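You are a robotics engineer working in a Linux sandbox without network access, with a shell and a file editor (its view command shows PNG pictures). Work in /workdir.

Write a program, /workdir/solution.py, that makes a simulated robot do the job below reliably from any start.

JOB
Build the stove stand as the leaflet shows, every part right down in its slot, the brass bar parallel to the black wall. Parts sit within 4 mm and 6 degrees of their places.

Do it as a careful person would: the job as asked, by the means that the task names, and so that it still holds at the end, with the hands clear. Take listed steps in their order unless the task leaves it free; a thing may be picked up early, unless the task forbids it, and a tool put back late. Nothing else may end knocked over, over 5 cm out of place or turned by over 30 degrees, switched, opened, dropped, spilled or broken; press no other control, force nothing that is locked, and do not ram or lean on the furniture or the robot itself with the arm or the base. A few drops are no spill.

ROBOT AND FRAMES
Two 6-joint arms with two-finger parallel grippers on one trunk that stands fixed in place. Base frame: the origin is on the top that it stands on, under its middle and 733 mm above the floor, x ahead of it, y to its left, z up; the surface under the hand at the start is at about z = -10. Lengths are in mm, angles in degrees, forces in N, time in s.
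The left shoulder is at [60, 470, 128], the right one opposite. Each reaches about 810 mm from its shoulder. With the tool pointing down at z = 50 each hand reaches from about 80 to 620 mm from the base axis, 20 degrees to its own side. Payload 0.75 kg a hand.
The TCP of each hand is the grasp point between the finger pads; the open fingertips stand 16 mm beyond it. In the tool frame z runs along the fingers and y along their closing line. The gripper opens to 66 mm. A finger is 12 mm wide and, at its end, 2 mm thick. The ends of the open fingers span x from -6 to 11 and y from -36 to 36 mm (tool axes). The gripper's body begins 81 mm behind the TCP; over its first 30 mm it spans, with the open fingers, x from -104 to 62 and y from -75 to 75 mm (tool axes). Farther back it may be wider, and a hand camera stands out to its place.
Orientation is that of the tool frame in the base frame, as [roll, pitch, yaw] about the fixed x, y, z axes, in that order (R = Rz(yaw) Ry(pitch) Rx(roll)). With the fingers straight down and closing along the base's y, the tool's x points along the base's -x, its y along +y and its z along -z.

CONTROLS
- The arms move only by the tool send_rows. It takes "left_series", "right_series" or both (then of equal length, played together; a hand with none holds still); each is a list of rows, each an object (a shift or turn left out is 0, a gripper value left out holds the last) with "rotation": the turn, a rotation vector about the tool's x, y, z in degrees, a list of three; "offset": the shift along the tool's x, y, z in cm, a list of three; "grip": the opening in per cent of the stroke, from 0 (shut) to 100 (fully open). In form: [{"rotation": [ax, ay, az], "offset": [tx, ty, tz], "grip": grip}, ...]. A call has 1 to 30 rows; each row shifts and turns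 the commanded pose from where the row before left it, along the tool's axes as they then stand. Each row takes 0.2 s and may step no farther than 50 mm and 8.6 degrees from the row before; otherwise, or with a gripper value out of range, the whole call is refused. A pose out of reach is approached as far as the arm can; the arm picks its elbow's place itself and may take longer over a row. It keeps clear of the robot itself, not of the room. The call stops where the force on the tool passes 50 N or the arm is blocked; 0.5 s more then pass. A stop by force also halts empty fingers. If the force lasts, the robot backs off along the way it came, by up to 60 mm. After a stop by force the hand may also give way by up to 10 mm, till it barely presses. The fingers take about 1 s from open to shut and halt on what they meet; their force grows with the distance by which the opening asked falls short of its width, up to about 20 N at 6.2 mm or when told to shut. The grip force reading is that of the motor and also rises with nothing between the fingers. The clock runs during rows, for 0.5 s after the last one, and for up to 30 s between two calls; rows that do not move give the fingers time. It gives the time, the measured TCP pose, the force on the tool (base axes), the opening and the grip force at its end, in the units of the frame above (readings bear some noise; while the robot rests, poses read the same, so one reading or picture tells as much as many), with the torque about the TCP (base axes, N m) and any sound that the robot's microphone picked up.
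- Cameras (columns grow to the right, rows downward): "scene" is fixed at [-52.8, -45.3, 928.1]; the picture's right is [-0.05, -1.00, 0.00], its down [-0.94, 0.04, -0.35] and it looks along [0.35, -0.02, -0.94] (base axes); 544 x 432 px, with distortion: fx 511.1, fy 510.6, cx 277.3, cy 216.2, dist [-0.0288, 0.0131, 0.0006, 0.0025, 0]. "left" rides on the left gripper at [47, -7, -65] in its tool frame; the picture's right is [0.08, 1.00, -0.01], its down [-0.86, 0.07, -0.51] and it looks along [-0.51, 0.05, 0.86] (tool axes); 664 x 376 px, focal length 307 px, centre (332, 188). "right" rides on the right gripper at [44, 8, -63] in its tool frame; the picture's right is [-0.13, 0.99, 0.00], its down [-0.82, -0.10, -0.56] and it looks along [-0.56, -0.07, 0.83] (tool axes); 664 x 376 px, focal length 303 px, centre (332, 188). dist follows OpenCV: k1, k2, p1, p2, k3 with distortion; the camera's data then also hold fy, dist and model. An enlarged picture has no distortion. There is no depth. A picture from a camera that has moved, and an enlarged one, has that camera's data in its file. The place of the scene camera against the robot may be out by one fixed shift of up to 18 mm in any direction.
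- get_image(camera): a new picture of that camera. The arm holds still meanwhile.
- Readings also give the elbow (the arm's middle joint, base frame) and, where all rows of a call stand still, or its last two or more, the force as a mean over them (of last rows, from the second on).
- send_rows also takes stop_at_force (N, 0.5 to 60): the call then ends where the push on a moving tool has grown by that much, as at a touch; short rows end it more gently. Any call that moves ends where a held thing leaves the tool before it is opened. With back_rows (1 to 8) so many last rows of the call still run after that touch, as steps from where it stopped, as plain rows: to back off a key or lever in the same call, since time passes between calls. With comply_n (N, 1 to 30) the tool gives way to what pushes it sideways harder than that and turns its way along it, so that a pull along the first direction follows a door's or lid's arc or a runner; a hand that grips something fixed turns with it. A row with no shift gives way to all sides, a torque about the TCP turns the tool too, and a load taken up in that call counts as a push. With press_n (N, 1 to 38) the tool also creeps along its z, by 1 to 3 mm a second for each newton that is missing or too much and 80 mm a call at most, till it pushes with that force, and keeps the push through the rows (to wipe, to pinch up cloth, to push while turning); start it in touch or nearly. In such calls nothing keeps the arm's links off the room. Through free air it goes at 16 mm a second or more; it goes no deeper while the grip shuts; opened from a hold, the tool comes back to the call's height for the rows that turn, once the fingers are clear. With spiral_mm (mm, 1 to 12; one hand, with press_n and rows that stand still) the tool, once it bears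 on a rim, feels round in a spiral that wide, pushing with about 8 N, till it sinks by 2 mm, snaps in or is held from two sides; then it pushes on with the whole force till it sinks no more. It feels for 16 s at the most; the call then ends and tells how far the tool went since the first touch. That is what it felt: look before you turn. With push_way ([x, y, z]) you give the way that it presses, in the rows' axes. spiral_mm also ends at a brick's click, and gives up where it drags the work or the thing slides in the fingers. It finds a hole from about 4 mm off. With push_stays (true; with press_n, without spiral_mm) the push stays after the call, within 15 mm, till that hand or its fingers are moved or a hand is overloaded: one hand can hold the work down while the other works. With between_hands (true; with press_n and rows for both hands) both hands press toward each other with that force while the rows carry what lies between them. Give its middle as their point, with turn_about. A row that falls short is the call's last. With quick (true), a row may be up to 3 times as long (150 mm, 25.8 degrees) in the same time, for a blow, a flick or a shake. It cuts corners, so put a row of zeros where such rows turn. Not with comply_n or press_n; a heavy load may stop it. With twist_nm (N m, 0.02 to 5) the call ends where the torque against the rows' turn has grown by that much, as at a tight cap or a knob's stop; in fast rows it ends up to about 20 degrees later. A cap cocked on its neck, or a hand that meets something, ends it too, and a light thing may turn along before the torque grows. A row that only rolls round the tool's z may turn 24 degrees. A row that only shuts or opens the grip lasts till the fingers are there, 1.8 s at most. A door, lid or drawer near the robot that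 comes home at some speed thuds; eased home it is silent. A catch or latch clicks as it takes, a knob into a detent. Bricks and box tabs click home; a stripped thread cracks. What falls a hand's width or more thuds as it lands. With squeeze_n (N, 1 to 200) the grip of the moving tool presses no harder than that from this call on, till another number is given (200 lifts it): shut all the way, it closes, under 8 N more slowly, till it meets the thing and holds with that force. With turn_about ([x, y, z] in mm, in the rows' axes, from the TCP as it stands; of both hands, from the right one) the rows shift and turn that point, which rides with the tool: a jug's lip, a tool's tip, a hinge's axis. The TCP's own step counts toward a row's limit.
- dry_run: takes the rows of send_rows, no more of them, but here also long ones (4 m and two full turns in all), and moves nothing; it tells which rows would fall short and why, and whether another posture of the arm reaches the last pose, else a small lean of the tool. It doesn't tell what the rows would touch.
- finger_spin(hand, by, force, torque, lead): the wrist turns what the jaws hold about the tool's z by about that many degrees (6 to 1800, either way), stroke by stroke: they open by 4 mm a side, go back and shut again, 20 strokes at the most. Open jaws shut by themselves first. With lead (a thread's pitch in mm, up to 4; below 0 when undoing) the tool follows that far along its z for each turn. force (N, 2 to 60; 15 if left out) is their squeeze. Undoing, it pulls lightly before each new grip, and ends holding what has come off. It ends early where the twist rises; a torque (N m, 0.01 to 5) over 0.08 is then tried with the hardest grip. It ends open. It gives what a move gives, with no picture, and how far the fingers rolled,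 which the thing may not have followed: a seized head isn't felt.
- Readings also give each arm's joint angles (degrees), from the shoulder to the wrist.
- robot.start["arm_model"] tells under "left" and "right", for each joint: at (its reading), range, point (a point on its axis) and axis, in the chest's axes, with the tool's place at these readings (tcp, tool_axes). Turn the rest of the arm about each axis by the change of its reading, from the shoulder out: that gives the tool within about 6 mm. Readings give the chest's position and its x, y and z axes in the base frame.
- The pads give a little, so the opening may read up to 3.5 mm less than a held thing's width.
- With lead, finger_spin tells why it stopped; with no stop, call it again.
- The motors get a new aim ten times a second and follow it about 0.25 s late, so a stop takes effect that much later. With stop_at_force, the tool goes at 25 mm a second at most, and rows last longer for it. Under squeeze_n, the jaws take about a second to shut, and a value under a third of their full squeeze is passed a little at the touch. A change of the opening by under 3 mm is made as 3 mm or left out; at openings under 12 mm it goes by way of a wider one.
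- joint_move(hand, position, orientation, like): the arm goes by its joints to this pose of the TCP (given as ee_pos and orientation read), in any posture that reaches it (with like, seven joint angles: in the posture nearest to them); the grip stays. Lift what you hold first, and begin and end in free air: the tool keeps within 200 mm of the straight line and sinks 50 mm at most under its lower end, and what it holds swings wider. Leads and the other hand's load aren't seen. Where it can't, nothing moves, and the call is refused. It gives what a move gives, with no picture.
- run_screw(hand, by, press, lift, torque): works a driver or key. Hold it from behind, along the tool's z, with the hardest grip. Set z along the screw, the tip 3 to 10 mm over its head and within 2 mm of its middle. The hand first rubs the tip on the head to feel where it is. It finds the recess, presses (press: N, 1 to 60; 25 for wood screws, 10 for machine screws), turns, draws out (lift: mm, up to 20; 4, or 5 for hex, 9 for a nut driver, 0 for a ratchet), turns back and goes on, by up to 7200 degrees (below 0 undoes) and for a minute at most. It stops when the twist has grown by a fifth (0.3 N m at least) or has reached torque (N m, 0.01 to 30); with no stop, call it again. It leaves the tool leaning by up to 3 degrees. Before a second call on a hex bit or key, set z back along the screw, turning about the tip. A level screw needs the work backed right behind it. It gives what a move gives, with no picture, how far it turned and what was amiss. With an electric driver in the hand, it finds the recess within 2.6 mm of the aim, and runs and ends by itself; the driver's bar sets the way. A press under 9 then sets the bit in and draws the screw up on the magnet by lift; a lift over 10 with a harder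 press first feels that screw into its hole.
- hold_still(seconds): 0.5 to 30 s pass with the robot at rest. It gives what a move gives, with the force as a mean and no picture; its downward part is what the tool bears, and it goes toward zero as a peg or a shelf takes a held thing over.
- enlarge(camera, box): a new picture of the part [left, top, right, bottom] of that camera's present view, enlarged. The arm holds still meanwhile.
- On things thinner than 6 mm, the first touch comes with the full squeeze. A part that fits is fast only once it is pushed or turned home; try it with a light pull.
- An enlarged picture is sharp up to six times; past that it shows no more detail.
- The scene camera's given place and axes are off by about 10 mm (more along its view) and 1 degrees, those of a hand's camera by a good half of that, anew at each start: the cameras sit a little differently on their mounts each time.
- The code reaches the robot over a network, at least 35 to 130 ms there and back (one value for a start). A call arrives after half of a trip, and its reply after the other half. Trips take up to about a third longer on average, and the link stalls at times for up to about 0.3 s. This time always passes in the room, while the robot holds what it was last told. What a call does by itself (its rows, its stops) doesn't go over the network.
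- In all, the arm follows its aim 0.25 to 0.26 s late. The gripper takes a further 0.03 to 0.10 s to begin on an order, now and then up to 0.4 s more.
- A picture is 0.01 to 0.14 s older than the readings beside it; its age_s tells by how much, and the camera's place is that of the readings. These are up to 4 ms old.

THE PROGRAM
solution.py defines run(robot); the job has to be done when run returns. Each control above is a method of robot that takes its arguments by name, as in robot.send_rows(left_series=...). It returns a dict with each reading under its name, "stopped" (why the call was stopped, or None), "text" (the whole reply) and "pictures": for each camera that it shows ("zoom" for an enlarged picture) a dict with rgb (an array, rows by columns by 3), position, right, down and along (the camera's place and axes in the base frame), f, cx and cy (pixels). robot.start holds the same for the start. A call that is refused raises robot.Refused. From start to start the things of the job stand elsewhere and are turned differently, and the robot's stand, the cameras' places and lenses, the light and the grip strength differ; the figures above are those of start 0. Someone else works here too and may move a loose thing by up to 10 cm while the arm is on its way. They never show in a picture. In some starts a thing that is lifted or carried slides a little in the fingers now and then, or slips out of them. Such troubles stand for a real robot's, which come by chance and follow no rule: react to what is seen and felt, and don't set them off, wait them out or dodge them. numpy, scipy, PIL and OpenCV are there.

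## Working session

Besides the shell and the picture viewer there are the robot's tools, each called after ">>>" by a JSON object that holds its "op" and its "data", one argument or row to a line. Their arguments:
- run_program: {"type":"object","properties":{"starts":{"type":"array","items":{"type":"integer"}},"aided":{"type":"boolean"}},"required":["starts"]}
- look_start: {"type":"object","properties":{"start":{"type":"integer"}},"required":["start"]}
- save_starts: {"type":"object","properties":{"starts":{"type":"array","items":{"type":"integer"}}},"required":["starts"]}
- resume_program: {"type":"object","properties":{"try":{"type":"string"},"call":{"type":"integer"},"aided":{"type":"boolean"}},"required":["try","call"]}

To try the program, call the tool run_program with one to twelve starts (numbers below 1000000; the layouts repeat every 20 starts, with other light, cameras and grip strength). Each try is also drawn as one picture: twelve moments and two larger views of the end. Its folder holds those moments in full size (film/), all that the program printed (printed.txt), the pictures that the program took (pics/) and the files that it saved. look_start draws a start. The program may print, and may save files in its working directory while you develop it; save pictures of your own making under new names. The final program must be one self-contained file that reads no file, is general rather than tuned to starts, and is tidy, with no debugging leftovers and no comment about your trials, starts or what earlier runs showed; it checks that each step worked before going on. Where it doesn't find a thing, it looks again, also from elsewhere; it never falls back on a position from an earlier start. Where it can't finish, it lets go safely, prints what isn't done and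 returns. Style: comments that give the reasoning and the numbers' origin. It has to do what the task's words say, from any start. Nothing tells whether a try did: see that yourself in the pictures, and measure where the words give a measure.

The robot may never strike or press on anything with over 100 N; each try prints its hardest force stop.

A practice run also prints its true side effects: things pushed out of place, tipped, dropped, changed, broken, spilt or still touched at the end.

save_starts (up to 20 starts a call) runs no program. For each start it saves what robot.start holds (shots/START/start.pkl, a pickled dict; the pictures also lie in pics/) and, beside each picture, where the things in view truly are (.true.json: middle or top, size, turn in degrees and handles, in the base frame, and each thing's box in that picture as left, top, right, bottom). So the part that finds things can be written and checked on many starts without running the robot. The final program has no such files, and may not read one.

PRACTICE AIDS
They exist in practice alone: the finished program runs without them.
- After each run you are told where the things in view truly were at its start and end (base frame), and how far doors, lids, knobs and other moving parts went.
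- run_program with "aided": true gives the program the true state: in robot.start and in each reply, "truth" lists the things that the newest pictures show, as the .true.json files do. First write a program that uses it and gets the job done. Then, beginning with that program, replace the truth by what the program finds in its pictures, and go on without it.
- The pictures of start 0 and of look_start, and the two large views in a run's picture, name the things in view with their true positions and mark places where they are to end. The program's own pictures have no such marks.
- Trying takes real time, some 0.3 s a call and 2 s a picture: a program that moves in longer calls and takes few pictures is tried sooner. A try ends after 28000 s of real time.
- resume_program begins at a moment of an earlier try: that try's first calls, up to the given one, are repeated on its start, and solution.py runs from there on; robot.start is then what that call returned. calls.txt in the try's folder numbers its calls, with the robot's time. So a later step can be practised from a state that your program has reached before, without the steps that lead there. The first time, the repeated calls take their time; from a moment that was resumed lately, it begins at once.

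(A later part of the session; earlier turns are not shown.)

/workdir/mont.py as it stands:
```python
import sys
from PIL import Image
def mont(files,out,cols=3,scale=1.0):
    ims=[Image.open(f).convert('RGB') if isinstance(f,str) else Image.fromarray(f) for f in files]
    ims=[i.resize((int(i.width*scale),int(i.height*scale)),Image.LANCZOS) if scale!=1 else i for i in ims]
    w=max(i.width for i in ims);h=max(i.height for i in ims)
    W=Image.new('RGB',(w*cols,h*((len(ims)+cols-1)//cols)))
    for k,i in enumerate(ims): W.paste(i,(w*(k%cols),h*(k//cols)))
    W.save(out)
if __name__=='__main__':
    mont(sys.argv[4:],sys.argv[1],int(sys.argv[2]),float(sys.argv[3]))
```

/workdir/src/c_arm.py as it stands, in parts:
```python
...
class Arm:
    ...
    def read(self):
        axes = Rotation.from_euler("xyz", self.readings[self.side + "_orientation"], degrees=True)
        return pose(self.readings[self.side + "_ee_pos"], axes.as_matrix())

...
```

```bash
cd /workdir && awk -F'[][]' '$2>=322 && $2<=362' runs/023_start69/log.txt | grep -vE "route|  align|foot|post|tops" | cut -c1-130 | grep -vE "^\[(322|323|324|325|336|337|338|348|349|350)\]     " | head -50; awk -F'[][]' '$2>=424 && $2<=434' runs/023_start77/log.txt | cut -c1-130 | tail -12; ls runs/023_start69/ov | grep -E "033[0-3]"; ls runs/023_start77/ov | grep -E "043[3-4]"
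```

```text
[322] grip wall [ 2.59 -0.01 -0.2   0.55 -1.09  0.68] [0.84, 0.84, 0.83, 0.55, 0.54]
[325] grip wall [ 2.35  0.02 -0.6   0.47 -0.69  0.64] [0.87, 0.88, 0.83, 0.61, 0.59]
[326] aligned [-0.56 -0.42  4.24 -0.07  0.46  0.04]
[327] ENTRY wall True [-0.71 -0.57 -7.16 -0.06  0.48  0.1 ] [-0.3  0.7  1.5]
[328] down [ -0.4   -0.63 -29.27  -0.04   0.41   0.32] 67.88 0 [-0.8 -0.5  2. ]
[329] down [ -0.08  -0.72 -51.48  -0.11   0.33   0.23] 67.88 0 [-0.6  0.1  1.2]
[330] down [ -0.2   -0.94 -67.09  -0.09   0.36   0.31] 67.88 0.8 [0.3 1.  3.2]
[332]     red wall [ 2.05  0.86  0.74  2.02  0.   -0.33] sup 0.55 113
[332]     red wall [ 2.   -1.47 -0.88 -1.12  0.8   0.  ] sup 0.76 131
[332] home? 0.55 0.76
[338] grip wall [ 1.48 -0.26 -0.33  0.88 -0.42  0.3 ] [0.81, 0.81, 0.81, 0.63, 0.55]
[338] aligned [ 0.65  0.42  6.11 -0.34  0.01  0.02]
[339] ENTRY wall True [ 0.93 -0.44 -6.97 -0.43  0.13  0.09] [ 0.  -0.2  1.3]
[340] down [  0.63  -0.96 -28.07  -0.51   0.05   0.2 ] 67.88 0.9 [0.6 0.7 2.1]
[341] down [  0.74  -1.06 -50.38  -0.49   0.08   0.31] 67.88 0.59 [0.3 1.4 2.1]
[342] down [  1.08  -1.63 -67.39  -0.47  -0.    -0.  ] 67.88 1.07 [-0.3  0.5  2.7]
[344]     red wall [-0.25 -1.35  0.72  0.13 -0.17 -0.55] sup 0.57 79
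[344]     red wall [ 2.62  1.36 -0.34  1.    0.64 -0.  ] sup 0.76 165
[344] home? 0.57 0.76
[350] grip wall [ 1.59  0.03 -0.58  0.49 -0.45 -0.06] [0.75, 0.8, 0.78, 0.66, 0.6]
[350] aligned [ 0.55 -0.14  7.28  0.59  0.02  0.07]
[351] ENTRY wall True [ 0.83  0.2  -6.91  0.5   0.03  0.14] [0.1 0.6 2.2]
[352] down [  1.21  -0.39 -28.72   0.52  -0.03   0.36] 67.88 0.19 [-0.9  0.7  3. ]
[353] down [  1.18  -1.19 -50.91   0.45  -0.01   0.18] 67.88 0 [-0.4  0.2  1.8]
[354] down [  1.49  -0.72 -67.24   0.57  -0.09   0.06] 67.88 0.63 [0.  0.4 5.6]
[356]     red wall [ 0.21 -1.5   0.43  0.27 -0.16 -0.69] sup 0.73 128
[356]     red wall [ 2.3  -0.78  0.22 -0.77 -1.07  0.  ] sup 0.83 137
[356] home? 0.73 0.83
[356] seated? red wall [ 0.12 -1.54  0.86] [ 0.24 -0.2  -0.68]
[362]     red wall [ 0.16 -0.76  0.68 -0.48  0.21  0.05] sup 0.81 317
[362] seated? red wall [ 0.28 -0.49  0.67] [-0.48  0.21  0.05]
[362] CHECKPOINT 9 592.7
[362] PLAN black wall right 0.03 0.0
[428] tops post [array([-50.27,   0.64,  -0.24]), array([50.21,  0.68, -0.29])]
[428] aligned [-0.02 -0.01  4.82 -0.19 -0.97 -0.05]
[429] ENTRY wall True [ 0.15  0.32 -5.38 -0.09 -0.87  0.01] [0.1 0.5 2.7]
[430] down [  0.44   0.36 -26.4   -0.08  -1.07   0.15] 71.62 0.98 [0.1 1.1 1.5]
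[431] down [ -0.73   0.63 -47.71  -0.16  -1.09   0.28] 71.62 1.67 [0.4 1.4 2.2]
[432] down [ -0.12   0.38 -69.84  -0.14  -1.31   0.11] 71.62 1.55 [0.7 1.5 2.4]
[433]     foot [-0.13  0.49  0.32 -0.11  0.72 -0.09] sup 0.71 119
[434]     foot [-1.36  0.44  0.14  0.24 -0.85 -0.1 ] sup 0.88 438
[434]     black wall [ 0.    0.36  0.75 -2.75 -0.11 -0.08] sup 0.6 40
[434]     black wall [ 2.4   0.87 -1.19 -1.19 -1.64  0.  ] sup 0.7 71
[434] home? 0.6 0.7
[434] seated? black wall [-0.74  2.58 -0.28] [-3.47 -0.22  0.01]
0331_foot0.jpg
0332_foot0.jpg
0332_red_wall0.jpg
0332_red_wall1.jpg
0433_foot0.jpg
0434_black_wall0.jpg
0434_black_wall1.jpg
0434_foot0.jpg
```

```bash
cd /workdir && python3 mont.py pics/m.png 2 1 runs/023_start69/ov/0332_red_wall?.jpg runs/023_start77/ov/0434_black_wall?.jpg; grep -h "home?" runs/023_start*/log.txt | awk '{printf "%s/%s ",$3,$4}'
```

```text
0.83/0.83 0.89/0.87 0.85/0.81 0.89/0.88 0.97/0.97 0.79/0.8 0.88/0.88 0.84/0.83 0.83/0.77 0.9/0.88 0.93/0.92 0.94/0.93 0.9/0.9 0.91/0.91 0.84/0.79 0.73/0.75 0.83/0.83 0.94/0.95 0.76/0.77 0.7/0.67 0.76/0.73 0.55/0.61 0.93/0.93 0.95/0.96 0.86/0.87 0.9/0.9 0.88/0.88 0.88/0.87 0.92/0.94 0.9/0.9 0.8/0.78 0.73/0.7 0.57/0.61 0.76/0.68 0.95/0.95 0.93/0.93 0.81/0.81 0.93/0.93 0.9/0.9 0.83/0.88 0.9/0.95 0.88/0.83 0.86/0.81 0.77/0.77 0.82/0.79 0.78/0.78 0.93/0.92 0.91/0.92 0.85/0.86 0.91/0.92 0.95/0.95 0.84/0.85 0.88/0.88 0.9/0.9 0.87/0.89 0.83/0.79 0.55/0.76 0.57/0.76 0.73/0.83 0.72/0.76 0.97/0.96 0.92/0.92 0.75/0.76 0.93/0.92 0.89/0.9 0.87/0.87 0.89/0.9 0.95/0.95 0.77/0.76 0.79/0.78 0.88/0.94 0.56/0.55 0.95/0.96 0.94/0.94 0.86/0.86 0.97/0.97 0.87/0.89 0.89/0.9 0.89/0.88 0.91/0.92 0.76/0.77 0.66/0.76 0.81/0.79 0.69/0.68 0.96/0.96 0.92/0.9 0.88/0.88 0.94/0.94 0.88/0.9 0.9/0.89 0.89/0.88 0.93/0.94 0.79/0.8 0.78/0.76 0.51/0.55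 0.6/0.7 0.94/0.95 0.93/0.93 0.91/0.91 0.89/0.93 0.91/0.91 0.93/0.94 0.98/0.99 0.9/0.89 0.71/0.69 0.7/0.73 0.79/0.74 0.58/0.58 0.86/0.86 0.89/0.88 0.86/0.86 0.94/0.93 0.93/0.93 0.89/0.91 0.91/0.92 0.91/0.91 0.83/0.83 0.69/0.71 0.68/0.68 0.7/0.78 0.86/0.84 0.92/0.91 
```

View /workdir/pics/m.png

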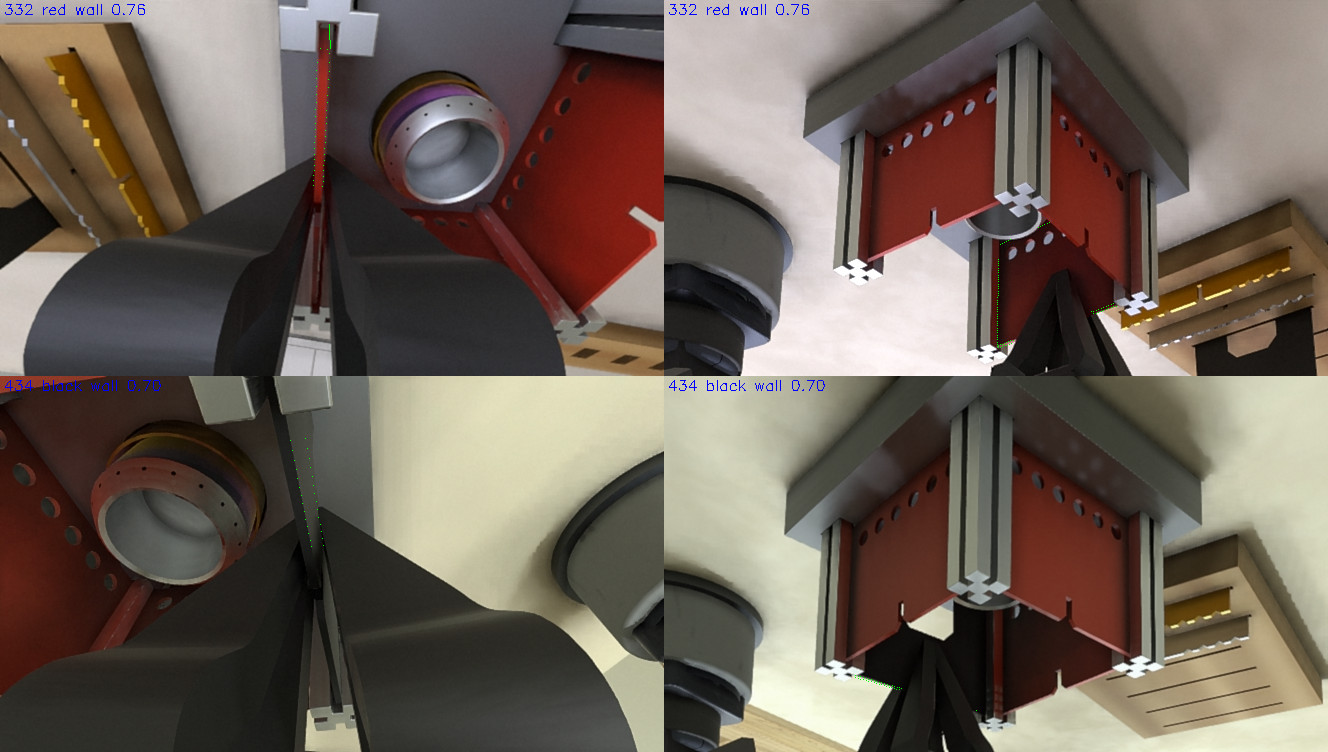

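```bash
cd /workdir && cat > dev/sups.py <<'E'
import sys,re,glob,numpy as np,collections
S=collections.defaultdict(list)
for f in sorted(sum((glob.glob(f'runs/{a}_start*/log.txt') for a in sys.argv[1:]),[])):
    L=open(f).read().split('\n');tag=f.split('/')[1][-2:]
    fits=[(i,int(l[1:l.index(']')]),m.group(1),float(m.group(2)),int(m.group(3))) for i,l in enumerate(L) for m in [re.match(r'\[\d+\]     ([a-z ]+) \[.*sup ([\d.]+) (\d+)',l)] if m]
    first=min([i for i,l in enumerate(L) if 'CHECKPOINT' in l]+[len(L)])
    for i,l in enumerate(L):
        if 'candidate' in l:
            nx=[x for x in fits if x[0]>i]
            if nx:
                g=[x for x in nx if x[1]==nx[0][1] and x[2]==nx[0][2]];b=max(g,key=lambda x:x[4]);S['search '+b[2]].append((b[3],b[4],tag))
        if '] at [' in l:
            p=[x for x in fits if x[0]<i][-2:]
            for b in p[p[-1][2] in('dish','burner'):]: S['locate '+b[2]].append((b[3],b[4],tag))
        if 'CHECKPOINT' in l and 'seated?' in L[i-1]:
            b=[x for x in fits if x[0]<i][-1];S['placed '+b[2]].append((b[3],b[4],tag))
    for b in fits:
        if b[0]<first and b[2].split()[-1] in('wall','bar','post'): S['stock '+b[2]].append((b[3],b[4],tag))
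        if b[0]>first and b[2]=='foot': S['foot'].append((b[3],b[4],tag))
for k in sorted(S): print(f'{k:20}',len(S[k]),'med',np.median([x[0] for x in S[k]]),' '.join(f'{a}/{b}@{c}' for a,b,c in sorted(S[k])[:7]))
E
python3 dev/sups.py 021 023
```

```text
foot                 2128 med 0.9 0.1/28@61 0.1/37@63 0.13/44@71 0.13/48@61 0.13/50@61 0.14/47@61 0.14/53@61
locate black wall    22 med 0.735 0.62/100@76 0.64/84@61 0.64/100@60 0.66/101@66 0.66/107@67 0.67/100@77 0.68/92@63
locate brass bar     16 med 0.935 0.77/105@78 0.8/111@67 0.83/123@69 0.88/113@76 0.89/93@63 0.91/154@66 0.93/174@65
locate burner        22 med 0.93 0.83/114@67 0.84/111@63 0.85/111@63 0.86/121@78 0.87/116@76 0.87/124@66 0.9/105@74
locate dish          23 med 0.95 0.82/103@76 0.82/106@69 0.87/112@68 0.88/113@78 0.88/113@79 0.92/106@60 0.94/116@70
locate foot          1 med 0.62 0.62/312@76
locate plate holder  108 med 0.89 0.6/101@74 0.62/163@74 0.63/126@74 0.65/135@74 0.67/145@60 0.72/181@70 0.76/147@74
locate post          77 med 0.91 0.72/137@67 0.74/162@66 0.76/170@72 0.76/253@74 0.77/222@61 0.77/258@72 0.78/241@76
locate post holder   77 med 0.89 0.63/118@73 0.68/297@78 0.69/159@67 0.7/246@76 0.71/103@73 0.71/282@76 0.73/260@76
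locate red wall      54 med 0.83 0.6/94@65 0.63/95@77 0.64/98@76 0.65/98@74 0.66/91@63 0.66/91@63 0.66/97@74
locate steel bar     17 med 1.0 0.91/181@73 0.96/135@69 0.96/209@76 0.97/192@68 0.99/108@63 0.99/165@66 1.0/106@61
placed black wall    16 med 0.76 0.59/181@69 0.63/172@67 0.66/245@72 0.7/228@65 0.73/256@78 0.73/269@73 0.74/210@66
placed brass bar     16 med 0.935 0.84/361@67 0.85/385@76 0.87/460@79 0.88/468@65 0.89/472@68 0.9/417@77 0.91/396@71
placed burner        22 med 0.915 0.83/182@78 0.88/180@70 0.88/195@60 0.89/186@77 0.89/190@67 0.9/181@66 0.9/193@60
placed dish          22 med 0.86 0.78/173@74 0.78/186@69 0.81/182@73 0.81/183@79 0.81/184@70 0.82/166@61 0.83/184@60
placed post          74 med 0.89 0.74/440@77 0.75/383@73 0.75/475@63 0.79/352@61 0.79/492@72 0.79/500@76 0.79/509@72
placed red wall      54 med 0.85 0.73/189@74 0.74/261@74 0.75/227@63 0.75/249@78 0.76/222@76 0.76/260@71 0.77/231@70
search burner        24 med 0.91 0.8/118@78 0.85/127@68 0.88/131@74 0.89/131@66 0.89/132@63 0.89/133@60 0.9/131@77
search dish          25 med 0.77 0.64/94@72 0.66/97@79 0.67/99@69 0.72/106@72 0.72/107@73 0.73/107@78 0.73/108@74
search foot          2 med 0.935 0.88/209@61 0.99/243@61
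search plate holder  25 med 0.96 0.46/89@74 0.69/146@74 0.91/216@66 0.92/238@77 0.93/129@61 0.93/282@60 0.94/183@76
search post holder   30 med 0.87 0.62/108@74 0.68/137@77 0.7/152@67 0.75/373@63 0.76/382@63 0.76/382@63 0.78/390@63
stock black wall     11 med 0.7 0.64/440@63 0.64/452@68 0.67/454@60 0.68/454@61 0.68/477@75 0.7/449@70 0.7/481@78
stock brass bar      11 med 0.75 0.61/300@63 0.7/334@61 0.71/344@70 0.74/369@69 0.75/379@78 0.75/383@72 0.76/382@60
stock post           44 med 0.91 0.74/728@78 0.74/733@78 0.76/753@78 0.78/772@78 0.81/789@70 0.81/818@72 0.82/782@69
stock red wall       33 med 0.92 0.65/452@60 0.71/479@60 0.72/479@60 0.75/529@75 0.83/459@61 0.83/552@70 0.84/549@70
stock steel bar      11 med 0.94 0.83/284@70 0.89/425@68 0.91/445@72 0.93/251@63 0.93/464@75 0.94/366@60 0.95/469@79
```

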